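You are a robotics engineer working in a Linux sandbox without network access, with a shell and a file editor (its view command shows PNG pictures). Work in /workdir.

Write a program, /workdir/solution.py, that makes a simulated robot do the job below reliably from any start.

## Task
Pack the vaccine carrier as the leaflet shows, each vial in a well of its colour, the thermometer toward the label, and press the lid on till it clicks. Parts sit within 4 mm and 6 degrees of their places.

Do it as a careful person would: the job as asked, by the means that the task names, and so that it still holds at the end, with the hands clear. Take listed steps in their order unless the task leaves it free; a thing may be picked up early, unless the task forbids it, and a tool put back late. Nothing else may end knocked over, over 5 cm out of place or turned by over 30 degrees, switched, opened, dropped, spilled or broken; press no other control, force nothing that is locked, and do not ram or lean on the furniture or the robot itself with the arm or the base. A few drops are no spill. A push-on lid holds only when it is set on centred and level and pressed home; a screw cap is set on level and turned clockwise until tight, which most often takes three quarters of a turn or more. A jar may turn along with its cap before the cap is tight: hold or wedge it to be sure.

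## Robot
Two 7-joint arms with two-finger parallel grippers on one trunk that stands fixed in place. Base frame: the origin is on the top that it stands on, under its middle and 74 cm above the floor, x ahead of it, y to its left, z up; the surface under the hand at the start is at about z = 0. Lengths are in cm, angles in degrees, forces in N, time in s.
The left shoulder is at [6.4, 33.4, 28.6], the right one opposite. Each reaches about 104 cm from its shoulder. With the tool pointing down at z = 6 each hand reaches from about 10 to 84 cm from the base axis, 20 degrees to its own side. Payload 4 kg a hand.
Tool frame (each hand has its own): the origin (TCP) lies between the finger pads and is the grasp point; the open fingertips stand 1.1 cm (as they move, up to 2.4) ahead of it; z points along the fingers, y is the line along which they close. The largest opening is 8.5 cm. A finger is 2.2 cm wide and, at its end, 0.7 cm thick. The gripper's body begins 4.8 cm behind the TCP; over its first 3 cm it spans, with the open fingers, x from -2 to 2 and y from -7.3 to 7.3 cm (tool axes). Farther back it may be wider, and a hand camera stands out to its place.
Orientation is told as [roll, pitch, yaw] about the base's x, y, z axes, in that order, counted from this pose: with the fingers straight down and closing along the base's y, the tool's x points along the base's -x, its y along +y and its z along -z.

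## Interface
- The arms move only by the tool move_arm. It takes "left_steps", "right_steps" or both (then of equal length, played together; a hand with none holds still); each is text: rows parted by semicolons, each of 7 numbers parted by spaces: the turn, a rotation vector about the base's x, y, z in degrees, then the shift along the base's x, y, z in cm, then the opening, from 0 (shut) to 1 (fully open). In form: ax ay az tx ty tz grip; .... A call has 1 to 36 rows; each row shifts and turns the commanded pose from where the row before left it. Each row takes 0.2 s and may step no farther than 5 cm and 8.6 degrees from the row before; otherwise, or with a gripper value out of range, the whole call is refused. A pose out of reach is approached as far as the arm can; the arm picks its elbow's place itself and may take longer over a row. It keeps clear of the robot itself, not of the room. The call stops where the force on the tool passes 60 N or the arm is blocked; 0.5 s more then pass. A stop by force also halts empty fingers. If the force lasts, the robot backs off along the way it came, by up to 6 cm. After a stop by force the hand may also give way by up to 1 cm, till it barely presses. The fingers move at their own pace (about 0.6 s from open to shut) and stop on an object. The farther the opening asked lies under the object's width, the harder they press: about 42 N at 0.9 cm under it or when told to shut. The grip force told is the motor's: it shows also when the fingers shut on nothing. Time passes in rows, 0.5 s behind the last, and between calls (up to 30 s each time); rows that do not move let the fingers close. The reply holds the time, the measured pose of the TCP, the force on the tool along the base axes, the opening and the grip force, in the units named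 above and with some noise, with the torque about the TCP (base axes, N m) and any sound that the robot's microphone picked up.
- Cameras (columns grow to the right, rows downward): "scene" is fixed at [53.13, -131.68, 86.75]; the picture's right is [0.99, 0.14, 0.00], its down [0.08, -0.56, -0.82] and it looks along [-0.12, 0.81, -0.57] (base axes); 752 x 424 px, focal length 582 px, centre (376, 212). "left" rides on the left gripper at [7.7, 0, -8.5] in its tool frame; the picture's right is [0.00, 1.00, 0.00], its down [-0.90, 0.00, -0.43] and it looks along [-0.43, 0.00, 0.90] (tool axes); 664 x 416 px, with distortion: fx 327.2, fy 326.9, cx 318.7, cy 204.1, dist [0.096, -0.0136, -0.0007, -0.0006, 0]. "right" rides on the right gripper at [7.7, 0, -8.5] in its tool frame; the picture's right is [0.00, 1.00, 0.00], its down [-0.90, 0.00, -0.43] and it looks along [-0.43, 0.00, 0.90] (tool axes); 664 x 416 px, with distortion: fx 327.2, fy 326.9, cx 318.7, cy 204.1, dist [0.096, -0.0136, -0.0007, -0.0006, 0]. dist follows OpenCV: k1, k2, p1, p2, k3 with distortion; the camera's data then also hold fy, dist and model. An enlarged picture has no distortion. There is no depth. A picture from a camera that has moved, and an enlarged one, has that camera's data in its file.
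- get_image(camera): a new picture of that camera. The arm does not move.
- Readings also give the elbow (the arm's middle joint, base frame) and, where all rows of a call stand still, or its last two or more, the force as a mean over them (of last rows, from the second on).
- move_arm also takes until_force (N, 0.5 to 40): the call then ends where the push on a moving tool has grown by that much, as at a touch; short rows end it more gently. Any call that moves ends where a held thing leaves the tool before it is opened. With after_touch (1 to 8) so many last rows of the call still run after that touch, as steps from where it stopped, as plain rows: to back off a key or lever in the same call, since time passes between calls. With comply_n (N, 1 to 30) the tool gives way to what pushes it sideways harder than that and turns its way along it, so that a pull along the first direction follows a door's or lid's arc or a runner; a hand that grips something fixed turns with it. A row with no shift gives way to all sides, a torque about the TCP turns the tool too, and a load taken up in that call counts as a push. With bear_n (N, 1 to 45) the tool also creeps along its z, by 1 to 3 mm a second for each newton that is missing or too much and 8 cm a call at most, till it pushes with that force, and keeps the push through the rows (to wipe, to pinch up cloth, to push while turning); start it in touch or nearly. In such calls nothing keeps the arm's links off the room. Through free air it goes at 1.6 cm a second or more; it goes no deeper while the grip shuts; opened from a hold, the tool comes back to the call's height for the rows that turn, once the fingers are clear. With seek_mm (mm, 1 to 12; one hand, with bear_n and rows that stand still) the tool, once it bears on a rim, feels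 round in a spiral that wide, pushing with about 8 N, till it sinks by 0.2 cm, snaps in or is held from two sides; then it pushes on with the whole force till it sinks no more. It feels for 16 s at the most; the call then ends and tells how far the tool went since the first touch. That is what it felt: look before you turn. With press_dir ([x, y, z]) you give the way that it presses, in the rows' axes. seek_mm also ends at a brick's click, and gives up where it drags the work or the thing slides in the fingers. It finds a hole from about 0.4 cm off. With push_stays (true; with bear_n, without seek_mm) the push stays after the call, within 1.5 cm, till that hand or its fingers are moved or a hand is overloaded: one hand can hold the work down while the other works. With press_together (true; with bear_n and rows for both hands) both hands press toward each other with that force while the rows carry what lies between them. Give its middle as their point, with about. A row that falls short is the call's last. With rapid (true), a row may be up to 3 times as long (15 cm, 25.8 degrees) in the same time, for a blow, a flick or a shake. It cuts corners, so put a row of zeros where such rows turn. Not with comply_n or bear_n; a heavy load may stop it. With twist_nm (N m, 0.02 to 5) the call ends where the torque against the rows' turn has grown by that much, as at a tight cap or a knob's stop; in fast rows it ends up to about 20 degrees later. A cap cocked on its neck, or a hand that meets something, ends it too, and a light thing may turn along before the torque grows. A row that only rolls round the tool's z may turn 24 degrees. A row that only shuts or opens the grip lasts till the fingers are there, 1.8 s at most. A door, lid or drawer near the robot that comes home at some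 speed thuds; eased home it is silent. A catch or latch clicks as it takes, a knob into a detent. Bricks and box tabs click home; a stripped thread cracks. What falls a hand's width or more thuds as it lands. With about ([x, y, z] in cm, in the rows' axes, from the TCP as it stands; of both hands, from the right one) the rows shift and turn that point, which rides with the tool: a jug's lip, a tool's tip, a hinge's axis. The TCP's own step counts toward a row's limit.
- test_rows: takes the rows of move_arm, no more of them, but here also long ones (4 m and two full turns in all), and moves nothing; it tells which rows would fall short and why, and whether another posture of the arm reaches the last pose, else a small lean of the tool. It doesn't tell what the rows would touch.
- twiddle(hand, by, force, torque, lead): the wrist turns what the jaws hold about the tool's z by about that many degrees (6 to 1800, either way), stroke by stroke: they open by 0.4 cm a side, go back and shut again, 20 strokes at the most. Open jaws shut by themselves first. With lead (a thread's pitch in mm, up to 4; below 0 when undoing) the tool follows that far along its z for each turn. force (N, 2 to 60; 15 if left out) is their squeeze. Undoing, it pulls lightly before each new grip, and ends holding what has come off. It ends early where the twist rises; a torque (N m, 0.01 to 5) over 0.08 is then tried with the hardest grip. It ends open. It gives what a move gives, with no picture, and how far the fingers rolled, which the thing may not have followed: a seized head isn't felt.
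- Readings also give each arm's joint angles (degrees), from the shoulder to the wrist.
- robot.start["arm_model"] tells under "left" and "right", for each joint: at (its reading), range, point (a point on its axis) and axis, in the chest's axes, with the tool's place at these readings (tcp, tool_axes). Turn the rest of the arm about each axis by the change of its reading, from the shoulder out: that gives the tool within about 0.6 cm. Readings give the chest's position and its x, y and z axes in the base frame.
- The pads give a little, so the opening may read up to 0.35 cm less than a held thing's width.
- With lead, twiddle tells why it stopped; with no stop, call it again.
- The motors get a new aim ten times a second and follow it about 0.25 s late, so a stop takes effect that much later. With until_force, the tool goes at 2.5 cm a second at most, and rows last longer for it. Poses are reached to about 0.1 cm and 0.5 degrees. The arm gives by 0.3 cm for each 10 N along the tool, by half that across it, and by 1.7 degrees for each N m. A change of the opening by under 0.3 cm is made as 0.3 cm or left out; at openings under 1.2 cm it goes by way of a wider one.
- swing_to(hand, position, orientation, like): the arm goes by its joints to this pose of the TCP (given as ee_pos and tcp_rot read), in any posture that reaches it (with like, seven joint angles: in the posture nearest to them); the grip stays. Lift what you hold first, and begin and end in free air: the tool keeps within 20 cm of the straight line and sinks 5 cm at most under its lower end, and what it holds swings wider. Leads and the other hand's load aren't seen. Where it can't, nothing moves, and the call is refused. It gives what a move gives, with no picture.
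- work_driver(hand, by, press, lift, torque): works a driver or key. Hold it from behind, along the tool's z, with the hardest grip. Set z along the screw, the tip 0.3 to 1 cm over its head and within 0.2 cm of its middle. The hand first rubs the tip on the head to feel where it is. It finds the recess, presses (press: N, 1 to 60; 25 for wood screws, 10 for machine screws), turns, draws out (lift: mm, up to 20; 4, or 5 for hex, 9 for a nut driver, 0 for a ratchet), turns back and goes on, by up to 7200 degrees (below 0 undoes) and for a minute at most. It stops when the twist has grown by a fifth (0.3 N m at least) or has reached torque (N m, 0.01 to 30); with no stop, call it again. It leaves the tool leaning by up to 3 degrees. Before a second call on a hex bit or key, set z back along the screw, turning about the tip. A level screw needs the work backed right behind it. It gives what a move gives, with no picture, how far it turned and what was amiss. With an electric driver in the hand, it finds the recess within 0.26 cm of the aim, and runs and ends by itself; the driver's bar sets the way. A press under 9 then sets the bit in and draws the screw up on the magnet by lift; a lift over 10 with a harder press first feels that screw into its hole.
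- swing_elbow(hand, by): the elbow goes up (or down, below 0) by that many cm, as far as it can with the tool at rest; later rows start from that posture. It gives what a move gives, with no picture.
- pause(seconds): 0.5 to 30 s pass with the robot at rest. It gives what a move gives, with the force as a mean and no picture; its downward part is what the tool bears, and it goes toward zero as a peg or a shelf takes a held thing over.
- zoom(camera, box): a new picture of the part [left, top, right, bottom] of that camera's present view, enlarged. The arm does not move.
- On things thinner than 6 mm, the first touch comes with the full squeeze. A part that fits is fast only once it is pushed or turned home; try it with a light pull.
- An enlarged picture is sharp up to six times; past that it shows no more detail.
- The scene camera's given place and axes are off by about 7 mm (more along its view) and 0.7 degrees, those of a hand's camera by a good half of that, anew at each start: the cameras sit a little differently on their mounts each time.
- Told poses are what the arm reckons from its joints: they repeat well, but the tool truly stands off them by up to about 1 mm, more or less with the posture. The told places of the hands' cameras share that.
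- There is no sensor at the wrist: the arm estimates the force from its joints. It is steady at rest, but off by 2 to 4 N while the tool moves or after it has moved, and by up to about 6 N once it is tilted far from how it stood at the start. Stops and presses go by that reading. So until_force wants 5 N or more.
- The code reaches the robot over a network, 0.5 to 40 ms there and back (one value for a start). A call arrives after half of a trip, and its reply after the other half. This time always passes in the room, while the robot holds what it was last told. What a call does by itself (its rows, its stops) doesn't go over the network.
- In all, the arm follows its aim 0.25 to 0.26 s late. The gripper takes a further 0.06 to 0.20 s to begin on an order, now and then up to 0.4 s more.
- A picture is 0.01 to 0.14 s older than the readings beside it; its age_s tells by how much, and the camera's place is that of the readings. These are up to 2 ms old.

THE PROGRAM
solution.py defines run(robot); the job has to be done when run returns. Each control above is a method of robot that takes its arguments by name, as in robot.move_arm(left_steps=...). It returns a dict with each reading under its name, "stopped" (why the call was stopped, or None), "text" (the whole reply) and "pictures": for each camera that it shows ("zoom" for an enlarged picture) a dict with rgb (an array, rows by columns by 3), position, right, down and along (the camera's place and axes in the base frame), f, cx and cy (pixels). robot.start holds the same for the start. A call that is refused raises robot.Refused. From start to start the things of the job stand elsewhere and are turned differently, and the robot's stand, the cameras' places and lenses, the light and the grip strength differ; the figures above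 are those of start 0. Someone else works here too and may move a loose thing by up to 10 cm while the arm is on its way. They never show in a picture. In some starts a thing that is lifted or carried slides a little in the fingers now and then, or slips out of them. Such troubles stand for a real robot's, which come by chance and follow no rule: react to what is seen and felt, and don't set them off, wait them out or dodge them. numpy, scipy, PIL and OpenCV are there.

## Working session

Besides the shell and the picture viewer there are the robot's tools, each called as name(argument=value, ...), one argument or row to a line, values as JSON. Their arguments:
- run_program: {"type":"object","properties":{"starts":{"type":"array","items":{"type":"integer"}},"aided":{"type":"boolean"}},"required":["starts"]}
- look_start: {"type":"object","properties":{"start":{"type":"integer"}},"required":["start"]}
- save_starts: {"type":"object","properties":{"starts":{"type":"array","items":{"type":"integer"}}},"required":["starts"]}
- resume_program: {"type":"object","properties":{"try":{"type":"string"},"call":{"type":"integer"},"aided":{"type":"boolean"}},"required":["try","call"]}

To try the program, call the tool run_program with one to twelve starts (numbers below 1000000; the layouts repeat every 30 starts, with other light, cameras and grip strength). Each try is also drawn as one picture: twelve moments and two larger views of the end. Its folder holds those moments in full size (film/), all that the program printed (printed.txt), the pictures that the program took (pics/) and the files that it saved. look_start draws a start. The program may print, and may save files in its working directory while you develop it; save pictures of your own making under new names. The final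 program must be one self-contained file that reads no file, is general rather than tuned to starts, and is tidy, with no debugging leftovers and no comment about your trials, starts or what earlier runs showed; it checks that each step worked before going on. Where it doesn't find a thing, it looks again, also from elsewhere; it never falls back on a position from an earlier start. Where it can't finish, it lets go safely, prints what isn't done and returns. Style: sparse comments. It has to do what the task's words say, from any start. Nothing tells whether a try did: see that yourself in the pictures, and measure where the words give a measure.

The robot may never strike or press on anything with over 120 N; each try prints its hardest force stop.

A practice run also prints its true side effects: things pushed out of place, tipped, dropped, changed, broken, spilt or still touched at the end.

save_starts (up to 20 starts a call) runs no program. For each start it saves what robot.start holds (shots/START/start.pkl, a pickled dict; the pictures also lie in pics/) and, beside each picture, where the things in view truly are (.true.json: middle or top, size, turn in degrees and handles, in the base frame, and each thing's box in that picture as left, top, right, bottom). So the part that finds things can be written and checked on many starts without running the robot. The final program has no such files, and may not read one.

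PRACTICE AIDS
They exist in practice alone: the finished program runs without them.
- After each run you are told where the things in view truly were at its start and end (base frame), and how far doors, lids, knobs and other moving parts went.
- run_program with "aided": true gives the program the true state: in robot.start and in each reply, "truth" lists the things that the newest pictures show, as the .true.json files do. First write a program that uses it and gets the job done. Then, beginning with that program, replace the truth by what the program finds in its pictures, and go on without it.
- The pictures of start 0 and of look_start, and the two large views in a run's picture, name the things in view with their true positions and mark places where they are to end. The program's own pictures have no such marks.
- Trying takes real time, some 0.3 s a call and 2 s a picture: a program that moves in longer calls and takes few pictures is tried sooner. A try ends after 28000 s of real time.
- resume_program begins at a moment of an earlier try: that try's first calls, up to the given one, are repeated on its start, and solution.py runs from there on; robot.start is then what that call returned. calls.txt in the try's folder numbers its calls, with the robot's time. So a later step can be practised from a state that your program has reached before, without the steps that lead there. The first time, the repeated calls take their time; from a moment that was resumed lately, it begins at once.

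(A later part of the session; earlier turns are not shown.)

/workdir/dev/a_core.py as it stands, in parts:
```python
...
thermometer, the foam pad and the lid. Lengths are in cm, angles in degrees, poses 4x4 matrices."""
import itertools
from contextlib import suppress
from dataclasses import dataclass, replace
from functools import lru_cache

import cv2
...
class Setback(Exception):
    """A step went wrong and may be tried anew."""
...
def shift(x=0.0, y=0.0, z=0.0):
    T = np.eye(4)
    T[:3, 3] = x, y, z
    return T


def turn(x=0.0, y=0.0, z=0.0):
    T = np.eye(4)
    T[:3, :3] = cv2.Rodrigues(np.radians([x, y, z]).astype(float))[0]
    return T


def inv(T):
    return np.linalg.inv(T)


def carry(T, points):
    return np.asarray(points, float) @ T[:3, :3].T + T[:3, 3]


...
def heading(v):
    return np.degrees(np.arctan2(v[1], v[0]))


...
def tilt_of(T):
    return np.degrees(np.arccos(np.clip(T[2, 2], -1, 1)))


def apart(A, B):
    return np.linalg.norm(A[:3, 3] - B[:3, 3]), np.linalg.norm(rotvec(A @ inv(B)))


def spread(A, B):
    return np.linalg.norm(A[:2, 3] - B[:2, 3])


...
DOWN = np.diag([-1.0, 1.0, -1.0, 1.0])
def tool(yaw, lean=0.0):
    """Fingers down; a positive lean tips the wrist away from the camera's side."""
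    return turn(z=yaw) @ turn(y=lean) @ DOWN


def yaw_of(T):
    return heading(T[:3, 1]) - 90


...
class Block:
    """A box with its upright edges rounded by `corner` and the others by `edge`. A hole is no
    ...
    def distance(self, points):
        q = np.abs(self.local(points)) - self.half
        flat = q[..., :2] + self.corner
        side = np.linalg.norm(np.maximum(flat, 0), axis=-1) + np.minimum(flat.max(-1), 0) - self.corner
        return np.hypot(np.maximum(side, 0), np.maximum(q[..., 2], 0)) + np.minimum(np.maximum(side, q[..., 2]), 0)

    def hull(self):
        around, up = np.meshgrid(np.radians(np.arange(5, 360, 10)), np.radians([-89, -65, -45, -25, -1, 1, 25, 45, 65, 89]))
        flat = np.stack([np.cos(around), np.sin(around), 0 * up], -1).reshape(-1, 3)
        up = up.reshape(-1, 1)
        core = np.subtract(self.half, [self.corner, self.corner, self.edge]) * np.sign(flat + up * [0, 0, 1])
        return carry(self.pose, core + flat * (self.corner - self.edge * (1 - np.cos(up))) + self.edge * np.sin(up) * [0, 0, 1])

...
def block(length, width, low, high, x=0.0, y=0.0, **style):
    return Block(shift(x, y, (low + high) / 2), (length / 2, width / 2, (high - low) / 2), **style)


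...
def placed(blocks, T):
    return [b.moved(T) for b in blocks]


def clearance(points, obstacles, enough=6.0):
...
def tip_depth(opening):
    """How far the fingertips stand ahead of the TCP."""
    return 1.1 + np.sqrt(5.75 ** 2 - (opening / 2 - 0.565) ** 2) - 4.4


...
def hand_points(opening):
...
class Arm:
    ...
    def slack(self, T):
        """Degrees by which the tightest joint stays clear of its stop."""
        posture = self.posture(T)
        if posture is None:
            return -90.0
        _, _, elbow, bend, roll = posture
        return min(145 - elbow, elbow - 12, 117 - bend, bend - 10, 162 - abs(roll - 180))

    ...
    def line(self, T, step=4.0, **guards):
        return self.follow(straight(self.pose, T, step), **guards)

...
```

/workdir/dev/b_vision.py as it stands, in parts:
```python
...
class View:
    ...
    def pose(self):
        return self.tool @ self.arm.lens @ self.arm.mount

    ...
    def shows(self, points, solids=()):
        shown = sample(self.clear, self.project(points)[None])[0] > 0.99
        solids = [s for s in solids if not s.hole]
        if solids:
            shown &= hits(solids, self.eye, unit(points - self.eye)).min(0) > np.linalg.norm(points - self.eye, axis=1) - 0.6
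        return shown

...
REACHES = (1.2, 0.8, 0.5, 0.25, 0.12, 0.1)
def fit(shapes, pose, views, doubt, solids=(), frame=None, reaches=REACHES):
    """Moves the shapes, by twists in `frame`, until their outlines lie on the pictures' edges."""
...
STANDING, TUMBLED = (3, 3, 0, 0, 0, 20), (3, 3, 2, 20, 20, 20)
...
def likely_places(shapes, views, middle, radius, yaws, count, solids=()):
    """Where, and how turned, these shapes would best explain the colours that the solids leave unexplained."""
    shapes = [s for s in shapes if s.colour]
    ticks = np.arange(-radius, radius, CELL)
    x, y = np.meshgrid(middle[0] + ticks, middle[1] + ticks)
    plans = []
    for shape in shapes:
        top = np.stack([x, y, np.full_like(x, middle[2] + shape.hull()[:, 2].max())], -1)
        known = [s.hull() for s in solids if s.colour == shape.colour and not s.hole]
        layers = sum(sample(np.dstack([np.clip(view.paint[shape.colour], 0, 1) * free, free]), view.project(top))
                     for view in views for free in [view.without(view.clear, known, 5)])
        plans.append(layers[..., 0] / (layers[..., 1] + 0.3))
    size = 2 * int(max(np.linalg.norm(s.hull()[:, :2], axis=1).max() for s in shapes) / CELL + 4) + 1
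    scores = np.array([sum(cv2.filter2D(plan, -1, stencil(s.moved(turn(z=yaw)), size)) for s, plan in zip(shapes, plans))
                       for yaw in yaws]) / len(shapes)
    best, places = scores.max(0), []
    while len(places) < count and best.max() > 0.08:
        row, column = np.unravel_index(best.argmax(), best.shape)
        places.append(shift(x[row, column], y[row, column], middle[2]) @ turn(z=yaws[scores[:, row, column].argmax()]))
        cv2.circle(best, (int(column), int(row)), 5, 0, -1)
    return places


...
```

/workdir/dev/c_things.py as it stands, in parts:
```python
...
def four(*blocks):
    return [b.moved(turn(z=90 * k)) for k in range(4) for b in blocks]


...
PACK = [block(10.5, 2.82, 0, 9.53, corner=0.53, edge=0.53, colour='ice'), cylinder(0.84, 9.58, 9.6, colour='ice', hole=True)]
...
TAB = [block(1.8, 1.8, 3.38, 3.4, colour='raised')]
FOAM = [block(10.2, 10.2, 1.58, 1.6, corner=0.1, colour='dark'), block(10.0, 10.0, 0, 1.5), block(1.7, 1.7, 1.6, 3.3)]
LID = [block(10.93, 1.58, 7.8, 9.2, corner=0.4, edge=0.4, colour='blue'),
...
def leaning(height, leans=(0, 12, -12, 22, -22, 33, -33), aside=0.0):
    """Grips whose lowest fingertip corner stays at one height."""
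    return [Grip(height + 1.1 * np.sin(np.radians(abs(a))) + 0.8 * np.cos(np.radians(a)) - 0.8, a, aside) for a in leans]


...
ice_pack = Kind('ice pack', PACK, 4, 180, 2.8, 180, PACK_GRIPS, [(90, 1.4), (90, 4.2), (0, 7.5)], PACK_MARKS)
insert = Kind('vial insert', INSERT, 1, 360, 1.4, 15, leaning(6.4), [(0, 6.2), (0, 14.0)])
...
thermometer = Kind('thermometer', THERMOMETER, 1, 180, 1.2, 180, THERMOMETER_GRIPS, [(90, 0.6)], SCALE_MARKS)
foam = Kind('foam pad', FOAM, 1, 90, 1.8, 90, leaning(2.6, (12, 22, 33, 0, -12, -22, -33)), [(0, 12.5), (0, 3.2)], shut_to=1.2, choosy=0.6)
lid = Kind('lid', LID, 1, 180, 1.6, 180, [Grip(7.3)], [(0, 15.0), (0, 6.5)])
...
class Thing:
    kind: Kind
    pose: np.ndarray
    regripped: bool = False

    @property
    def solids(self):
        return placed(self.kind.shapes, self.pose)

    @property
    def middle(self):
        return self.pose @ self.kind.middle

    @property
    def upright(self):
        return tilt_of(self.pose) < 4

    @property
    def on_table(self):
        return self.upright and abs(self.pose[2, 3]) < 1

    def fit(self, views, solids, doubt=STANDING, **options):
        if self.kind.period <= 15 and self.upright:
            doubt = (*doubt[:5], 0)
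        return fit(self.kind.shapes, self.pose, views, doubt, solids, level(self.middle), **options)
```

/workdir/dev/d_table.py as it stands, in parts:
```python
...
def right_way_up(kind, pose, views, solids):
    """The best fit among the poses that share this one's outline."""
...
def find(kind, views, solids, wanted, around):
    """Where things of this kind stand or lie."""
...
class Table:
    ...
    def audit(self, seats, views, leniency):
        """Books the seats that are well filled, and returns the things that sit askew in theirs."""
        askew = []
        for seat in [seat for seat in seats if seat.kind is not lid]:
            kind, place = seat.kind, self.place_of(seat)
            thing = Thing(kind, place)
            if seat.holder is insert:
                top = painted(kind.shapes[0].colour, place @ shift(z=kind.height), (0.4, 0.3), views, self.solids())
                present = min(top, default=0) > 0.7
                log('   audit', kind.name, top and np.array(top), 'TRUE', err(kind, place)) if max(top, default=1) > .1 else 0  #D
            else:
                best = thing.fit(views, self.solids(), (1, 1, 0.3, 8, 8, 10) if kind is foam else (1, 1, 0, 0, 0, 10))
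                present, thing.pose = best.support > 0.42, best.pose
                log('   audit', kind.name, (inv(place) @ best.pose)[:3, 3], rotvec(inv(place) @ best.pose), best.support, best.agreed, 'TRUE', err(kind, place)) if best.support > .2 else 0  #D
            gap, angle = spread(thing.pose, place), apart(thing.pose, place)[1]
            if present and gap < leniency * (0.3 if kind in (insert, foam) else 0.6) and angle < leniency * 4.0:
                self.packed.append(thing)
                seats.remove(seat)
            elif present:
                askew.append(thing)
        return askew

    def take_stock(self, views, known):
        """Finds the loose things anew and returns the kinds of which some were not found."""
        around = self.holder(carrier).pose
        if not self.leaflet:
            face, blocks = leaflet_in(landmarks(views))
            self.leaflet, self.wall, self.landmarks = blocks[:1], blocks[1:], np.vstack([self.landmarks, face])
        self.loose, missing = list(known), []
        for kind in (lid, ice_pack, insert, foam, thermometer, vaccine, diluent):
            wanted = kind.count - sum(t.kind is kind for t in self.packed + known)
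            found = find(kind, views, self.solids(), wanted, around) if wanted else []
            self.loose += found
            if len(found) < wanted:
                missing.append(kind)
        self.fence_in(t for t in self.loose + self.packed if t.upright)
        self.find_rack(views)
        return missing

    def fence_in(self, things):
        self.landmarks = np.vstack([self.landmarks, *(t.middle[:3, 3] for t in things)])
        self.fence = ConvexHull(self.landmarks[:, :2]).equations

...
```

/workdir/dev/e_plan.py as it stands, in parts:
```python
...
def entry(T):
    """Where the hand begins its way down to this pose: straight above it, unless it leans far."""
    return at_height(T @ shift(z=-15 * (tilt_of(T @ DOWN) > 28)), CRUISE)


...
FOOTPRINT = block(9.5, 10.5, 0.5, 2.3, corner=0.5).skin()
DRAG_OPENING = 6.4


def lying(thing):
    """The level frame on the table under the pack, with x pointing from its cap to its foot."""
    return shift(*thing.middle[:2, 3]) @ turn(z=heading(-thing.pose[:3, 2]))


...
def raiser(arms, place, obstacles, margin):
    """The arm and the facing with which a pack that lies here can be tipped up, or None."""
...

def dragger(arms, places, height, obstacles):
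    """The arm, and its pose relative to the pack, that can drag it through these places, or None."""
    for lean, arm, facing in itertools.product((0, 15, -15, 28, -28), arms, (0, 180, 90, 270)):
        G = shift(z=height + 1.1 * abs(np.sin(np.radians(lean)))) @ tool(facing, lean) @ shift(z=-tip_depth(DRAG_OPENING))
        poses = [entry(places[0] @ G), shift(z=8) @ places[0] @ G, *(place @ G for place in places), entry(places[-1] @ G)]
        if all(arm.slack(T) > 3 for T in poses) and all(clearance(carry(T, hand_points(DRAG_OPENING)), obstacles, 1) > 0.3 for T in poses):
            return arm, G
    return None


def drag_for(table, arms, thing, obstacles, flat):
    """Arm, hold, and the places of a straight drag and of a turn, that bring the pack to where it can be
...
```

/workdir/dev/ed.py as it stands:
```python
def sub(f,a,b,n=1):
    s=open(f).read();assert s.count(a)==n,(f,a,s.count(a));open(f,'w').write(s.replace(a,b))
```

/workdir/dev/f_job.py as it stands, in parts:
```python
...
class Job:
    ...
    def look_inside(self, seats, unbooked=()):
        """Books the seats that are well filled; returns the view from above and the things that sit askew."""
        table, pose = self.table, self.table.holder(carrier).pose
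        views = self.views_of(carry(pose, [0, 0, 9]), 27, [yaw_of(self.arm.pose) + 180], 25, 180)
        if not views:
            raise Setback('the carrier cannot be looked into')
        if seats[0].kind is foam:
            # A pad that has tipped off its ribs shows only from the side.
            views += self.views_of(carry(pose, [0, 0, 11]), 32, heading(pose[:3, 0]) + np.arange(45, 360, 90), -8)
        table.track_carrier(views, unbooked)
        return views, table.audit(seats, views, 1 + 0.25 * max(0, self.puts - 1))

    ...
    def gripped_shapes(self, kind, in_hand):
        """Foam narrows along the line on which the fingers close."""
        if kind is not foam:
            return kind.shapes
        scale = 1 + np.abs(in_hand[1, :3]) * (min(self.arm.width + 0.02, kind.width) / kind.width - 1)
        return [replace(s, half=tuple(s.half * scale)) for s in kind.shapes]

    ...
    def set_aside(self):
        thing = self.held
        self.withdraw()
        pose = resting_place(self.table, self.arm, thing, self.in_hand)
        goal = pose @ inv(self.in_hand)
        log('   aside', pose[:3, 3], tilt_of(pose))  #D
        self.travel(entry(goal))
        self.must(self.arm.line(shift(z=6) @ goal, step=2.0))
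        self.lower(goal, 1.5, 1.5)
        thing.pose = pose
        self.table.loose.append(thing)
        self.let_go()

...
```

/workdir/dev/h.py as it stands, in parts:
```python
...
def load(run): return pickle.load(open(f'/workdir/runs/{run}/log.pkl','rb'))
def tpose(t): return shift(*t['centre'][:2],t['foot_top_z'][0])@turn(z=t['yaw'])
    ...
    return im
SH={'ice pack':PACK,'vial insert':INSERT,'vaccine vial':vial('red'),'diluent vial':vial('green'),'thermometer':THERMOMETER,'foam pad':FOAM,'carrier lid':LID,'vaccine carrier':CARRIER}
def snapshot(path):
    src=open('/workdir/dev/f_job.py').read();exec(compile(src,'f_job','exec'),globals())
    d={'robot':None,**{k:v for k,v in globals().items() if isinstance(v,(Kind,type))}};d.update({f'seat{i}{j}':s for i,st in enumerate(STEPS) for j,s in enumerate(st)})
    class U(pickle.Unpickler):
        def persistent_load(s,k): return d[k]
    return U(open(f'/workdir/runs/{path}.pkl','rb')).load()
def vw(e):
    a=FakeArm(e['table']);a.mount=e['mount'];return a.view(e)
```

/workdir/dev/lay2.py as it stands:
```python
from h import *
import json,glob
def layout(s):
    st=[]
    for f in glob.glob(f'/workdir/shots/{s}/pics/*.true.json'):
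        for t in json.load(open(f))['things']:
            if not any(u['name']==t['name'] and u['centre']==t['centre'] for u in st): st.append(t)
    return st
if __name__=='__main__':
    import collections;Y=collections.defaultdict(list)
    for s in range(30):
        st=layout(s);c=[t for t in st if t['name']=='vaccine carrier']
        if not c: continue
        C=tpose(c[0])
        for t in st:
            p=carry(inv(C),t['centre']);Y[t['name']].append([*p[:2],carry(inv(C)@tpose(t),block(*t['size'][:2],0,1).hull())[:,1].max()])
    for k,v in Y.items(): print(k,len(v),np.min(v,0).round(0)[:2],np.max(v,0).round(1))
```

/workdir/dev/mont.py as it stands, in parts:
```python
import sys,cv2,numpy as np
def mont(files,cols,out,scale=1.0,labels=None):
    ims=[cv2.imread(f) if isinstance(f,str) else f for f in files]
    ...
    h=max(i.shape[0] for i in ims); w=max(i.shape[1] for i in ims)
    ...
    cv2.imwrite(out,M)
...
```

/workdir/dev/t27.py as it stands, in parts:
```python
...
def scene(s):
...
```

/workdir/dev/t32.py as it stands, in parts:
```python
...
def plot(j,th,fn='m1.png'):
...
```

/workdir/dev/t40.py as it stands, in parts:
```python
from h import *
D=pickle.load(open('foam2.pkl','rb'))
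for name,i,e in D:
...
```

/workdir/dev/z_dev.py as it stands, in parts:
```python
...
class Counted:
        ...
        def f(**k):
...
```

```bash
cd /workdir/dev; cat > t43.py <<'E'
from h import *
D=pickle.load(open('foam2.pkl','rb'));R={}
SIDES=four(Block(shift(0,-5.09,.78)@turn(x=90),(5.0,.76,.01),colour='dark'))
for name,i,e in D:
    v=vw(e);tr=e['truth'];f=[t for t in tr if 'foam' in t['name']][0];T=shift(*f['centre'])@turn(z=f['yaw'])@shift(z=-1.7)
    sol=[s for u in tr if u['name']=='ice pack' for s in placed(PACK,tpose(u))]
    F=shift(*T[:3,3])@turn(z=yaw_of(e['pose']));held=e['tag']!='sight';out=[]
    for sh in (FOAM,FOAM+SIDES):
        if held:
            ih=inv(e['pose'])@T;sc=1+np.abs(ih[1,:3])*(min(e['width']+.02,1.8)/1.8-1);sh=[replace(s,half=tuple(s.half*(np.abs(s.pose[:3,:3]).T@sc)),pose=shift(*s.pose[:3,3]*(sc-1))@s.pose) for s in sh]
        b=fit(sh,shift(.15,-.15,0)@T,[v],(.3,.1,1,0,0,1) if e['tag']=='align' else STANDING,sol,F,REACHES[1:])
        out.append([*(inv(F)@b.pose)[:3,3],b.support])
    R.setdefault((e['tag'],bool((inv(F)@v.pose)[0,3]<-5.1)),[]).append(out)
for k,o in sorted(R.items()):
    o=np.array(o);print(k,len(o));
    for j in(0,1): print('   mean',o[:,j].mean(0).round(2),'sd',o[:,j].std(0).round(2),'max',np.abs(o[:,j,:3]).max(0).round(2),'minsup',o[:,j,3].min().round(2))
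E
python3 t43.py
```

```text
('align', False) 6
   mean [ 0.08 -0.07 -0.04  0.78] sd [0.03 0.16 0.14 0.05] max [0.13 0.42 0.28] minsup 0.73
   mean [ 0.08 -0.07 -0.01  0.78] sd [0.03 0.16 0.14 0.05] max [0.13 0.42 0.24] minsup 0.72
('align', True) 21
   mean [ 0.   -0.05  0.06  0.75] sd [0.2  0.11 0.21 0.11] max [0.72 0.42 0.71] minsup 0.46
   mean [ 0.05 -0.05  0.09  0.74] sd [0.08 0.11 0.2  0.12] max [0.25 0.42 0.75] minsup 0.48
('gripped_pose', False) 8
   mean [ 0.07 -0.02 -0.    0.67] sd [0.04 0.18 0.   0.14] max [0.1  0.43 0.  ] minsup 0.53
   mean [ 0.07 -0.03 -0.    0.68] sd [0.04 0.18 0.   0.14] max [0.1  0.44 0.  ] minsup 0.5
('gripped_pose', True) 20
   mean [-0.   -0.01 -0.    0.71] sd [0.16 0.06 0.   0.18] max [0.6  0.13 0.  ] minsup 0.39
   mean [ 0.05 -0.   -0.    0.72] sd [0.08 0.06 0.   0.18] max [0.21 0.14 0.  ] minsup 0.35
('sight', False) 20
   mean [ 0.05 -0.05 -0.    0.79] sd [0.09 0.08 0.   0.1 ] max [0.19 0.25 0.  ] minsup 0.62
   mean [ 0.05 -0.05  0.    0.79] sd [0.09 0.08 0.   0.09] max [0.2  0.25 0.  ] minsup 0.62
('sight', True) 49
   mean [ 0.04 -0.03  0.    0.78] sd [0.1  0.06 0.   0.13] max [0.38 0.14 0.  ] minsup 0.53
   mean [ 0.04 -0.03  0.    0.76] sd [0.09 0.07 0.   0.15] max [0.26 0.15 0.  ] minsup 0.37
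```

```bash
cd /workdir/dev; python3 - <<'E'
from ed import sub
sub('c_things.py',"block(10.0, 10.0, 0, 1.5), block(1.7, 1.7, 1.6, 3.3)]","block(10.0, 10.0, 0, 1.5), block(1.7, 1.7, 1.6, 3.3),\n        *four(Block(shift(0, -5.09, 0.78) @ turn(x=90), (5.0, 0.76, 0.01), colour='dark'))]")
sub('c_things.py',"leaning(2.6, (12, 22, 33, 0, -12, -22, -33))","leaning(2.6, (15, 24, 33, 0, -12, -22, -33))")
sub('b_vision.py',"shapes = [s for s in shapes if s.colour]\n    ticks","shapes = [s for s in shapes if s.colour and np.ptp(s.hull()[:, :2], axis=0).min() > 0.1]\n    ticks")
sub('c_things.py',"    regripped: bool = False\n","    telling: list = None    # the shapes to go by, if not all of them\n    regripped: bool = False\n")
sub('c_things.py',"return fit(self.kind.shapes, self.pose,","return fit(self.telling or self.kind.shapes, self.pose,")
sub('d_table.py',"""            thing = Thing(kind, place)
""","""            # Between the packs the foam's edges are lost in shade, but its tab is not.
            thing = Thing(kind, place, TAB if kind is foam else None)
""")
sub('d_table.py',"(1, 1, 0.3, 8, 8, 10) if kind is foam","(1, 1, 1, 0, 0, 0) if kind is foam")
sub('d_table.py',"""            gap, angle = spread(thing.pose, place), apart(thing.pose, place)[1]
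            if present and gap < leniency * (0.3 if kind in (insert, foam) else 0.6) and angle < leniency * 4.0:""",
"""            gap, angle = apart(thing.pose, place)
            if present and gap < leniency * (0.32 if kind in (insert, foam) else 0.6) and angle < leniency * 4.0:""")
sub('d_table.py',"""            found = find(kind, views, self.solids(), wanted, around) if wanted else []""",
"""            solids = [replace(s, half=np.subtract(s.half, (0, 3.5, 0))) if s in self.leaflet else s for s in self.solids()]
            found = find(kind, views, solids, wanted, around) if wanted else []""")
sub('f_job.py',"1 + 0.25 * max(0, self.puts - 1)","1 + 0.1 * max(0, self.puts - 1)")
sub('f_job.py',"""        scale = 1 + np.abs(in_hand[1, :3]) * (min(self.arm.width + 0.02, kind.width) / kind.width - 1)
        return [replace(s, half=tuple(s.half * scale)) for s in kind.shapes]""",
"""        loss = np.abs(in_hand[1, :3]) * max(0, 1 - (self.arm.width + 0.02) / kind.width)
        return [replace(s, pose=shift(*-loss * s.pose[:3, 3]) @ s.pose, half=s.half * (1 - loss @ np.abs(s.pose[:3, :3]))) for s in kind.shapes]""")
sub('f_job.py',"        thing.pose = pose\n        self.table.loose.append(thing)","        thing.pose, thing.telling = pose, None\n        self.table.loose.append(thing)")
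E
cat > t44.py <<'E'
from t32 import *
import time
L=load('046_start35');j=snapshot('046_start35/job342');tb=j.table
log=lambda *a:print(*[np.round(x,2) if isinstance(x,(np.ndarray,float)) else x for x in a]) if 'ice' in str(a[1:2]) else 0
import h;h.log=log
vs=[vw(L[i]) for i in range(98,118) if L[i]['tag']=='views_from']
t0=time.time();print([k.name for k in tb.take_stock(vs,[])],time.time()-t0)
th=[t for t in tb.loose if t.kind is ice_pack][0];tb.fence_in([th]);obs=tb.solids(th)+tb.racks+tb.wall
print(raiser(j.arms,lying(th),obs,0))
try: a,G,line,arc=drag_for(tb,j.arms,th,obs,True);print(a.side,len(line),line[-1][:2,3],len(arc),heading(line[-1][:3,0]),heading(arc[-1][:3,0]),tilt_of(G@DOWN),raiser(j.arms,arc[-1],obs,0))
except Setback as e: print(e)
plot(j,th)
E
python3 t44.py
```

```text
   found ice pack [50.14  4.61  1.67] 90.44 0.69 5
[] 34.763995885849
None
the toppled ice pack is boxed in
```

```bash
cd /workdir/dev; ls; for r in 028 029 030 031 032 033 034 035 036; do d=$(ls -d ../runs/${r}_* | head -1); echo "== $d: $(head -c 300 $d/printed.txt | tr '\n' '|')"; done
```

```text
a.txt
a_core.py
b.txt
b_vision.py
ba.py
bak1
bak2
build.py
c_things.py
c_things_v1.txt
cal3.npy
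chk.py
d_table.py
e_plan.py
e_plan_v1.txt
ed.py
ex1.py
ex2.py
ex_base.py
f_job.py
f_job_v1.txt
foam.pkl
foam2.pkl
foamcases.pkl
grid.py
h.py
lay.py
lay2.py
lg.py
m1.png
m2.png
m3.png
m_car.py
m_col.py
m_ins.py
m_room.py
m_room2.py
meas.py
mont.py
mounts.pkl
o1.txt
o2.txt
old
plot_lay.py
sl.py
sm.py
t1.py
t10.py
t11.py
t12.py
t13.py
t14.py
t15.py
t16.py
t17.py
t18.py
t19.py
t2.py
t20.py
t21.py
t22.py
t23.py
t24.py
t25.py
t26.py
t27.py
t28.py
t29.py
t3.py
t30.py
t31.py
t32.py
t33.py
t34.py
t35.py
t36.py
t37.py
t38.py
t39.py
t4.py
t40.py
t41.py
t42.py
t43.py
t44.py
t5.py
t6.py
t7.py
t8.py
t9.py
t_aided.py
t_base.py
t_drop.py
t_exp1.py
t_exp2.py
t_exp3.py
t_exp4.py
t_exp5.py
t_exp6.py
t_exp7.py
t_exp8.py
t_exp9.py
t_survey.py
v1.py
z_dev.py
== ../runs/028_start3: 
== ../runs/029_start3: 
== ../runs/030_start3: 
== ../runs/031_start3: 
== ../runs/032_start3: 
== ../runs/033_start3: 
== ../runs/034_start3: 
== ../runs/036_start3: 
```

```bash
cd /workdir/dev; for i in 5 6 7 8 9; do echo "=== t_exp$i"; head -c 700 t_exp$i.py; echo; done; cat t_exp9.py | tail -42 | cut -c1-220
```

```text
=== t_exp5

def run(robot):
    a=begin(robot);t=rep('start');P=flat(t)
    Q=shift(54,-48)@turn(z=75)
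    for k in range(3):
        P=min((P,P@turn(z=180)),key=lambda X:apart(X,Q)[1])
        if apart(P,Q)[1]<15: break
        slide(P,Q);t=rep('slid');P=flat(t)
    P=min((P,P@turn(z=180)),key=lambda X:apart(X,Q)[1])
    E=P@shift(0,4.75,0)@turn(z=90)   # x outward, origin at the edge
    r=.53;w=7.5;ph=np.degrees(np.arcsin(2.3/w))
    mid=shift(-9.5+w/2*np.cos(np.radians(ph)),0,2.8-1.15)@turn(y=-ph)
    def hand(th,yaw): return E@shift(-r+r*np.radians(th),0,r)@turn(y=th)@shift(r,0,-r)@mid@tool(yaw)@shift(z=-tip_depth(w))
    yaw=max((90,-90),key=lambda y:min(a.slack(hand(th,y)) for th in(0,40,82)))
 
=== t_exp6

def run(robot):
    a=begin(robot);t=rep('start');P=flat(t)
    a.set_fingers(0)
    for name,C in(('pack',P@shift(z=2.8)),('table',shift(40,-48,0))):
        T=shift(*C[:3,3])@tool(180)@shift(z=-tip_depth(0));go(shift(z=.5)@T);last=a.pose
        tang=turn(z=heading(T[:3,3]-a.shoulder)+90)
        for dz in(-1,-1.8):
          for s in(1.5,-1.5,0):
            N=shift(*s*tang[:3,0])@shift(z=dz)@T;play(straight(last,N,.4),last);last=N
            log(name,dz,s,(inv(tang)@shift(*-T[:3,3])@a.pose)[:3,3],(a.force@tang[:3,:3]).round(1))
        play(straight(last,shift(z=6)@T,1),last);log((a.force@tang[:3,:3]).round(1))
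    # tip shape
    for rx,ry in((0,0),(0,20),(0,45),(20,0),(40,0)):
      
=== t_exp7

def run(robot):
    a=begin(robot)
    a.line(shift(z=4)@a.pose)
    for w,inter,down,h,lead in VARIANTS:
        a.line(at_height(a.pose,max(7,a.pose[2,3])));a.set_fingers(w)
        t=tr(cam='right');P=flat(t)
        P=min((P,P@turn(z=180)),key=lambda X:apart(X,turn(z=75))[1])
        E=P@shift(.0,4.75,0)@turn(z=90)@shift(.25)
        r=.53;p1=np.degrees(np.arcsin((2.8-h)/w));p0=np.degrees(np.arccos(min(1,np.cos(np.radians(p1))+inter/w)))
        def hand(th,ph,down,yaw):
            B=shift(-9.5+w*np.cos(np.radians(p0)),0,2.8)@turn(y=-ph)@shift(-w/2)
            return E@shift(-r+r*np.radians(th)+max(0,down)*.3+lead*min(1,th/6),0,r-down)@turn(y=th)@shift(r,0,-r)@B@tool(yaw)@shift(z=-tip
=== t_exp8

def raising(E,yaw,h=1.0,most=55,down=.9):
    r=.53;p1=np.degrees(np.arcsin((2.8-h)/8.5))
    def hand(th,ph,down,lead,u=-9.5,z=h):
        A=carry(shift(-r+r*np.radians(th)+lead,0,r-down)@turn(y=th),[u+r,0,z-r])
        return E@shift(*A)@turn(y=min(th-ph,most))@shift(8.5/2)@tool(yaw)@shift(z=-tip_depth(8.5))
    s0=8.5*np.cos(np.radians(3));s1=8.5*np.cos(np.radians(p1));z0=2.8-8.5*np.sin(np.radians(3))
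    E=E@shift(.25)
    start=[hand(0,3,-.2,x,z=z0) for x in(-.9,-.6,-.3,0)]
    press=[hand(0,3,down*k,.3*down*k,z=z0) for k in(0,.5,1)]
    wedge=[hand(0,3+(p1-3)*k,down,.3*down,-9.5+(s0-s1)*k,z0+(h-z0)*k) for k in(.33,.66,1)]
    lift=[hand(th,p1,np.interp(th,[0,40,62,94],[down,down,.35,.
=== t_exp9

def run(robot):
    a=begin(robot);a.line(at_height(a.pose,24))
    def T_(): 
        t=tr('foam pad',cam='right');return shift(*np.subtract(t['centre'],[0,0,1.7]))@turn(z=t['yaw']),t
    home=shift(45,-50,0)
    t=tr('foam pad');P=shift(*t['centre'][:2])@turn(z=t['yaw']);G=max((foam.grasp(foam.grips[0],k) for k in(0,90,180,270)),key=lambda G:a.slack(P@G))
    a.set_fingers(3.4);go(P@G);a.set_fingers(1.3);go(shift(*(np.array([50,-50,0])-P[:3,3]))@P@G);a.set_fingers(3.4);a.line(at_height(a.pose,16));P,t=T_()
    for lean,low,shut,slow in VARIANTS:
        G=max((foam.grasp(leaning(low,(lean,))[0],k) for k in(0,90,180,270)),key=lambda G:min(a.slack(P@G),20)-.01*apart(P@G,a.pose)[1])
        

def run(robot):
    a=begin(robot);a.line(at_height(a.pose,24))
    def T_(): 
        t=tr('foam pad',cam='right');return shift(*np.subtract(t['centre'],[0,0,1.7]))@turn(z=t['yaw']),t
    home=shift(45,-50,0)
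    t=tr('foam pad');P=shift(*t['centre'][:2])@turn(z=t['yaw']);G=max((foam.grasp(foam.grips[0],k) for k in(0,90,180,270)),key=lambda G:a.slack(P@G))
    a.set_fingers(3.4);go(P@G);a.set_fingers(1.3);go(shift(*(np.array([50,-50,0])-P[:3,3]))@P@G);a.set_fingers(3.4);a.line(at_height(a.pose,16));P,t=T_()
    for lean,low,shut,slow in VARIANTS:
        G=max((foam.grasp(leaning(low,(lean,))[0],k) for k in(0,90,180,270)),key=lambda G:min(a.slack(P@G),20)-.01*apart(P@G,a.pose)[1])
        a.set_fingers(3.4);go(P@G);a.settle(P@G,gap=.08);a.set_fingers(shut);w=[(a.width,a.squeeze)]
        a.note(R.pause(seconds=1));w.append((a.width,a.squeeze));T0=a.pose
        s=a.line(shift(z=18)@T0,step=2);w.append((a.width,a.squeeze))
        s=s or a.line(shift(6,6,18)@T0) or a.line(shift(z=18)@T0) or a.line(shift(z=2)@T0,step=2);w.append((a.width,a.squeeze))
        Q,t=T_();F=shift(*a.pose[:3,3])@turn(z=yaw_of(a.pose));held=(inv(F)@Q@inv(P)@shift(*T0[:3,3])@turn(z=yaw_of(T0)))
        a.line(T0,step=.3,until_force=8)
        if slow:
            for o in np.arange(a.width+.32,2.3,.32): a.set_fingers(o)
        a.set_fingers(3.2);a.line(a.pose@shift(z=-3),step=1);a.line(at_height(a.pose,16));Q,t2=T_();d=inv(F)@Q@inv(P)@F
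        log((lean,low,shut,slow),s,w,'held',held[:3,3],t['tilt'],'after',(inv(F)[:3,:3]@(Q[:3,3]-P[:3,3])),rotvec(d)[2]);P=Q
VARIANTS=[(22,2.6,1.55,0),(22,2.6,1.35,0),(22,2.6,1.35,1),(22,2.6,1.2,0),(22,2.6,0,0),(22,2.6,0,1),(12,2.6,1.35,0),(12,2.6,1.2,1),(0,2.6,1.35,0),(0,2.6,0,0)]
```

```bash
cd /workdir/dev; cat t27.py; sed -n 1,40p t9.py | cut -c1-240
```

```text
from t9 import *
def scene(s):
    tb,arms,C=world(s);st=layout(s);tb.racks=[RACK[0].moved(tpose(t)) for t in st if 'rack' in t['name']]
    F=tb.leaflet[0].pose@shift(z=16);tb.wall=[block(240,40,-40,60,y=22).moved(level(F))]
    return tb,arms,C
if __name__=='__main__':
  for s in map(int,sys.argv[1:]):
    tb,arms,C=scene(s);rng=np.random.default_rng(s);packs=[t for t in tb.loose if t.kind is ice_pack];tb.loose=[t for t in tb.loose if t not in packs]
    tb.packed+=[Thing(ice_pack,tb.place_of(x)) for x in STEPS[0][:3]];out=[];t0=time.time()
    for p in packs:
      for side in(1,-1):
        racked=p.pose[2,3]>.2
        if racked and rng.random()<.5: continue
        P=at_height(p.pose,0)@turn(z=rng.normal(0,8))@shift(rng.normal(0,1),side*rng.uniform(4,8),4.0 if racked else 1.4)@turn(x=-90*side)@inv(ice_pack.middle)
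        th=Thing(ice_pack,P);obs=tb.solids()+tb.racks+tb.wall
        if clearance(carry(P,ice_pack.skin),tb.solids(),0)<-.2 or (not racked and clearance(carry(P,ice_pack.skin),tb.racks,0)<-.2): continue
        r=('R' if racked else str(p.pose[:2,3].round().astype(int).tolist()).replace(' ',''))+':'
        keep=tb.landmarks;tb.fence_in([th])
        for k in range(5):
            flat=th.middle[2,3]<1.9;x=flat and raiser(arms,lying(th),obs,0)
            if x: r+='UP'+x[0].side[0];break
            try: arm,G,line,arc=drag_for(tb,arms,th,obs,flat)
            except Setback: r+='BOXED';break
            r+=f'{arm.side[0]}{2*len(line)-2}/{15*len(arc)-15},';th.pose=arc[-1]@inv(lying(th))@shift(z=1.4-th.middle[2,3])@th.pose
        out.append(r);tb.landmarks=keep
    print(s,f'{time.time()-t0:.0f}s',' '.join(out),flush=True)
from lay2 import *
import sys,time
KN={'ice pack':ice_pack,'vial insert':insert,'vaccine vial':vaccine,'diluent vial':diluent,'thermometer':thermometer,'foam pad':foam,'carrier lid':lid}
def world(s):
    st=layout(s);S=pickle.load(open(f'/workdir/shots/{s}/start.pkl','rb'));R=types.SimpleNamespace(start=S);arms=[Arm(R,'right'),Arm(R,'left')];tb=Table(arms)
    C=tpose([t for t in st if t['name']=='vaccine carrier'][0]);tb.packed=[Thing(carrier,C)]
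    tb.loose=[Thing(KN[t['name']],tpose(t)) for t in st if t['name'] in KN]
    lf=[tpose(t) for t in st if t['name']=='leaflet'];lf=lf[0] if lf else C@shift(32,29)@turn(z=-6)
    F=lf@shift(y=-9.6)@turn(x=-28);tb.leaflet=[block(44.6,3,0,32,y=1.5).moved(F)]
    tb.landmarks=np.vstack([tb.landmarks,carry(F,[[-20,0,29],[10,0,29]]),*(t.pose[:3,3] for t in tb.loose)]);tb.fence=ConvexHull(tb.landmarks[:,:2]).equations
    return tb,arms,C
if __name__=='__main__':
  for s in (map(int,sys.argv[1:]) if sys.argv[1:] else range(30)):
    tb,arms,C=world(s);arms=arms[:int(os.environ.get('ARMS',2))];out=[];t0=time.time();wall=99;at={a:a.polar(-55 if a.side=='left' else -10,36,36) for a in arms}
    for step in STEPS:
        seats=list(step);n=0
        while seats:
            things=[t for t in tb.loose if t.kind in {x.kind for x in seats}]
            if not things:
                for x in seats: tb.packed.append(Thing(x.kind,tb.place_of(x)))
                break
            W=plans(tb,arms,things,seats)
            if not W:
                out.append(f'NONE {things[0].kind.name} {things[0].pose[:2,3]}')
                for x in seats: tb.packed.append(Thing(x.kind,tb.place_of(x)))
                break
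            p=W[0];k=p.thing.kind;a=p.arm;tb.loose.remove(p.thing);p.goal=tb.place_of(p.seat)@p.in_seat if p.seat else resting_place(tb,a,p.thing,inv(p.grasp));tb.loose.append(p.thing);old=shift(*p.thing.pose[:2,3]);P,Q=p.thing.pose@p.grasp
            room=clearance(carry(P,hand_points(k.width+1.6)),tb.solids(p.thing));sl=min(a.slack(P),a.slack(Q))
            pts=hand_points(k.width+1.6);w1=way(tb,a,at[a],entry(P),pts);tb.loose.remove(p.thing)
            pts2=np.vstack([pts,carry(inv(p.grasp),k.skin)]);w2=way(tb,a,entry(P),entry(Q),pts2);at[a]=entry(Q)
            if w1 is None or w2 is None: out.append(f'NOWAY {w1 is None} {w2 is None}');w1=w1 or [P];w2=w2 or [P]
            tr=min([clearance(carry(T,pts),tb.solids()) for T in w1]+[clearance(carry(T,pts2),tb.solids()) for T in w2]);ws=min(a.slack(T) for T in w1+w2)
            wall=min(wall,44-max([carry(inv(C)@T,pts)[:,1].max() for T in w1]+[carry(inv(C)@T,pts2)[:,1].max() for T in w2]))
            if a.side=='left' or room<1 or tr<1.5 or ws<0 or p.grip.aside or abs(p.grip.lean)>28 or not p.seat: out.append(f"{k.name[:4]}:{a.side[0]} l{p.grip.lean} a{p.grip.aside:.0f} r{room:.1f} s{sl:.0f} t{tr:.1f} w{ws:.0f}"+('' if p.sea
            elif k.period==15: out.append(f'{p.grip.lean:.0f}')
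            p.thing.pose=p.goal
            if p.seat: seats.remove(p.seat);tb.packed.append(p.thing);tb.vacated+=[old]*(k is not ice_pack)
            else: tb.loose.append(p.thing);p.thing.regripped=True
    print(s,f'{time.time()-t0:.0f}s wall {wall:.1f} |',' | '.join(out),flush=True)
```

```bash
cd /workdir/dev; python3 - <<'E'
s=open('e_plan.py').read()
i=s.index('def dragger(')
s=s[:i]+'''def drags(table, here, obstacles):
    """Yields, easiest first, the places to which a pack that lies here can be dragged: each with
    the room around it, and a function that returns the way there."""
    cell, ticks = 0.5, np.arange(-96, 97)
    floor = carry(here, np.stack([*np.meshgrid(cell * ticks, cell * ticks, indexing='ij'), np.full((193, 193), 1.4)], -1))
    field = np.min([b.distance(floor) for b in obstacles if not b.hole], axis=0)
    outside = (floor[..., :2] @ table.fence[:, :2].T + table.fence[:, 2]).max(-1) > 5
    rims = [np.round(carry(turn(z=15 * k), FOOTPRINT)[:, :2] / cell).astype(int).T + 96 for k in range(24)]
    moves = [(3 * i, 3 * j, 0) for i in (-1, 0, 1) for j in (-1, 0, 1) if i or j] + [(0, 0, 1), (0, 0, -1)]

    @lru_cache(None)
    def room(i, j, k):
        return -np.inf if max(abs(i), abs(j)) > 78 or outside[i + 96, j + 96] else field[rims[k][0] + i, rims[k][1] + j].min()

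    def place(i, j, k):
        return here @ shift(cell * i, cell * j) @ turn(z=15 * k)

    def trace(node):
        return [] if node is None else trace(came_from[node]) + [place(*node)]

    queue, came_from = [(0.0, (0, 0, 0), None)], {}
    while queue:
        cost, node, before = heapq.heappop(queue)
        if node not in came_from:
            came_from[node] = before
            yield place(*node), room(*node), partial(trace, node)
            for i, j, k in moves:
                after = node[0] + i, node[1] + j, (node[2] + k) % 24
                if after not in came_from and room(*after) > min(GRAZE, room(*node) - 0.1):
                    heapq.heappush(queue, (cost + (np.hypot(i, j) + 2 * abs(k)) * (1 + 4 * np.exp(-room(*after))), after, node))


def dragger(arms, places, height, obstacles):
    """The arm, its pose relative to the pack, and the first stretch of these places that it can drag it through."""
    def fits(arm, T):
        return arm.slack(T) > 3 and clearance(carry(T, hand_points(DRAG_OPENING)), obstacles, 1) > 0.3

    strokes = []
    for lean, arm, facing in itertools.product((0, 15, -15, 28, -28), arms, range(0, 360, 45)):
        G = shift(z=height + 1.1 * abs(np.sin(np.radians(lean)))) @ tool(facing, lean) @ shift(z=-tip_depth(DRAG_OPENING))
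        stretch = list(itertools.takewhile(lambda P: all(fits(arm, T) for T in (P @ G, shift(z=8) @ P @ G, entry(P @ G))), places))
        strokes.append((arm, G, stretch))
        if len(stretch) == len(places):
            break
    return max(strokes, key=lambda stroke: len(stroke[2]))


def drag_for(table, arms, thing, obstacles, flat):
    """A stroke toward where the pack can be tipped up, or, if it rests on something, into the open."""
    here = lying(thing)
    height = thing.middle[2, 3] + 1.4 / max(abs(thing.pose[2, 1]), 0.5)
    beneath = [] if flat else [b for b in obstacles if b.distance(carry(here, FOOTPRINT)).min() < 0]
    for margin in (1.2, 0.3):
        goals = (trace for place, room, trace in drags(table, here, [b for b in obstacles if b not in beneath])
                 if room > margin and (raiser(arms, place, obstacles, margin) if flat else clearance(carry(place, FOOTPRINT), beneath) > margin))
        for trace in itertools.islice(goals, 0, 200, 20):
            arm, hold, places = dragger(arms, trace(), height, obstacles)
            if len(places) > 1:
                return arm, hold, places
    raise Setback('the toppled ice pack is boxed in')
'''
s=s.replace("DRAG_OPENING = 6.4\n","DRAG_OPENING = 6.4\nGRAZE = 0.0\n")
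open('e_plan.py','w').write(s)
from ed import sub
sub('a_core.py',"import itertools\n","import heapq\nimport itertools\n")
sub('a_core.py',"import lru_cache\n","import lru_cache, partial\n")
s=open('t27.py').read()
s=s.replace("arm,G,line,arc=drag_for","arm,G,arc=drag_for").replace("r+=f'{arm.side[0]}{2*len(line)-2}/{15*len(arc)-15},'","r+=f'{arm.side[0]}{len(arc)},'").replace("if racked and rng.random()<.5: continue","if racked: continue")
open('t27.py','w').write(s)
E
(python3 t27.py 0 1 2 3 4 5 6 7 8 9 10 11 12 13 14 > a.txt 2>&1 & python3 t27.py 15 16 17 18 19 20 21 22 23 24 25 26 27 28 29 > b.txt 2>&1; wait); cat a.txt b.txt
```

```text
0 0s [58,-57]:UPr [58,-57]:r2,UPr [47,-50]:UPr [47,-50]:r3,UPr
1 0s [62,-51]:r8,UPr [62,-51]:r2,UPr
2 1s [32,-44]:r7,UPr [32,-44]:r10,UPr
3 1s [68,-39]:r6,UPr [53,-41]:r3,UPr
4 0s [70,-46]:r7,UPr
5 1s [62,-43]:r4,UPr [62,-43]:r3,UPr
6 1s [65,-46]:UPr [65,-46]:r3,UPr [48,-42]:r3,UPr [48,-42]:r6,UPr
7 1s [68,-45]:r10,UPr [60,-49]:r4,UPr
8 1s [51,-47]:r7,UPr [51,-47]:UPr [69,-49]:r4,UPr [69,-49]:r3,UPr
9 1s [44,-50]:r6,UPr [44,-50]:r3,UPr [65,-48]:r2,UPr
10 0s [66,-46]:r9,UPr
11 0s [60,-54]:UPr
12 1s [64,-51]:r9,UPr [64,-51]:r4,UPr
13 2s [30,-40]:r16,UPr [48,-41]:r6,UPr [61,-50]:UPr
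14 0s 
15 0s [68,-40]:r5,UPr
16 4s [69,-49]:r5,UPr [69,-49]:r3,UPr [20,-39]:r26,UPr [20,-39]:r25,UPr
17 0s [56,-39]:r2,UPr [63,-50]:r5,UPr [63,-50]:UPr
18 7s [26,-52]:r8,UPr [26,-52]:r11,BOXED
19 1s [55,-44]:r2,UPr [55,-44]:r6,UPr [73,-45]:r8,UPr [73,-45]:r9,UPr
20 1s [48,-45]:r4,UPr [48,-45]:r10,UPr [61,-52]:r7,UPr [61,-52]:UPr
21 2s [26,-46]:r18,UPr
22 0s [51,-38]:r4,UPr
23 0s [61,-42]:UPr
24 9s [58,4]:BOXED [66,-47]:r3,UPr
25 1s [53,-50]:r8,UPr [53,-50]:UPr [62,-54]:r8,UPr [62,-54]:r3,UPr
26 0s [49,-45]:UPr [49,-45]:r7,UPr
27 2s [17,-16]:l13,UPl [43,-64]:r7,UPr
28 0s 
29 0s [64,-50]:r4,UPr [64,-50]:UPr
```

```bash
cd /workdir/dev; cat > t44.py <<'E'
from t32 import *
import time
for snap in('046_start35/job342','045_start5/job488'):
    j=snapshot(snap);tb=j.table
    if '35' in snap:
        th=Thing(ice_pack,shift(50.2,4.6,1.4)@turn(z=50)@turn(x=90)@inv(ice_pack.middle));tb.loose.append(th)
        L=load('046_start35');th.pose=right_way_up(ice_pack,th.pose,[vw(L[i]) for i in range(42,66) if vw(L[i]).shows(th.middle[None,:3,3])[0]],tb.solids(th)).pose
    th=[t for t in tb.loose if t.kind is ice_pack][0];tb.fence_in([th]);obs=tb.solids(th)+tb.racks+tb.wall;t0=time.time()
    plot(j,th,'m2.png' if '35' in snap else 'm3.png')
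    print(sum(1 for _ in drags(tb,lying(th),obs)))
    for k in range(4):
        flat=th.middle[2,3]<1.9
        if flat and raiser(j.arms,lying(th),obs,0): print('UP');break
        try: a,G,arc=drag_for(tb,j.arms,th,obs,flat);print(a.side,len(arc),arc[-1][:2,3],heading(arc[0][:3,0]),heading(arc[-1][:3,0]),tilt_of(G@DOWN),time.time()-t0)
        except Setback as e: print(e,time.time()-t0);break
        th.pose=arc[-1]@inv(lying(th))@shift(z=1.4-th.middle[2,3])@th.pose
mont(['m2.png','m3.png'],2,'m1.png',.8)
E
python3 t44.py; python3 - <<'E'
import sys;sys.path.insert(0,'/workdir/dev')
from t27 import *
for s in range(30):
    tb,arms,C=scene(s);P=[t for t in tb.loose if t.kind is ice_pack];tb.loose=[t for t in tb.loose if t not in P]
    print(s,*[f'({p.pose[0,3]:.0f},{p.pose[1,3]:.0f})' for p in P if p.pose[2,3]<.2 and p.pose[1,3]>-36],end='; ')
E
```

```text
38356
right 8 [50.05301621  6.70230426] 140.07937606264963 -174.92062393735037 14.999999999999996 4.653304100036621
right 4 [47.06479721  6.43669698] -174.92062393735037 -159.92062393735037 0.0 9.806170463562012
the toppled ice pack is boxed in 20.409045219421387
27384
right 18 [ 34.10910167 -31.80755096] 137.37769525619706 107.37769525619703 0.0 1.2657690048217773
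right 18 [ 37.69313318 -43.25983101] 107.37769525619704 -117.62230474380296 14.999999999999996 2.2641634941101074
UP
0; 1; 2; 3; 4; 5 (48,2); 6; 7; 8 (55,-0); 9 (50,-1); 10; 11; 12; 13; 14; 15; 16; 17; 18 (56,-13); 19 (60,4); 20; 21; 22 (49,0) (67,-27); 23; 24 (58,4); 25; 26; 27 (17,-16); 28; 29 (54,-27); 
```

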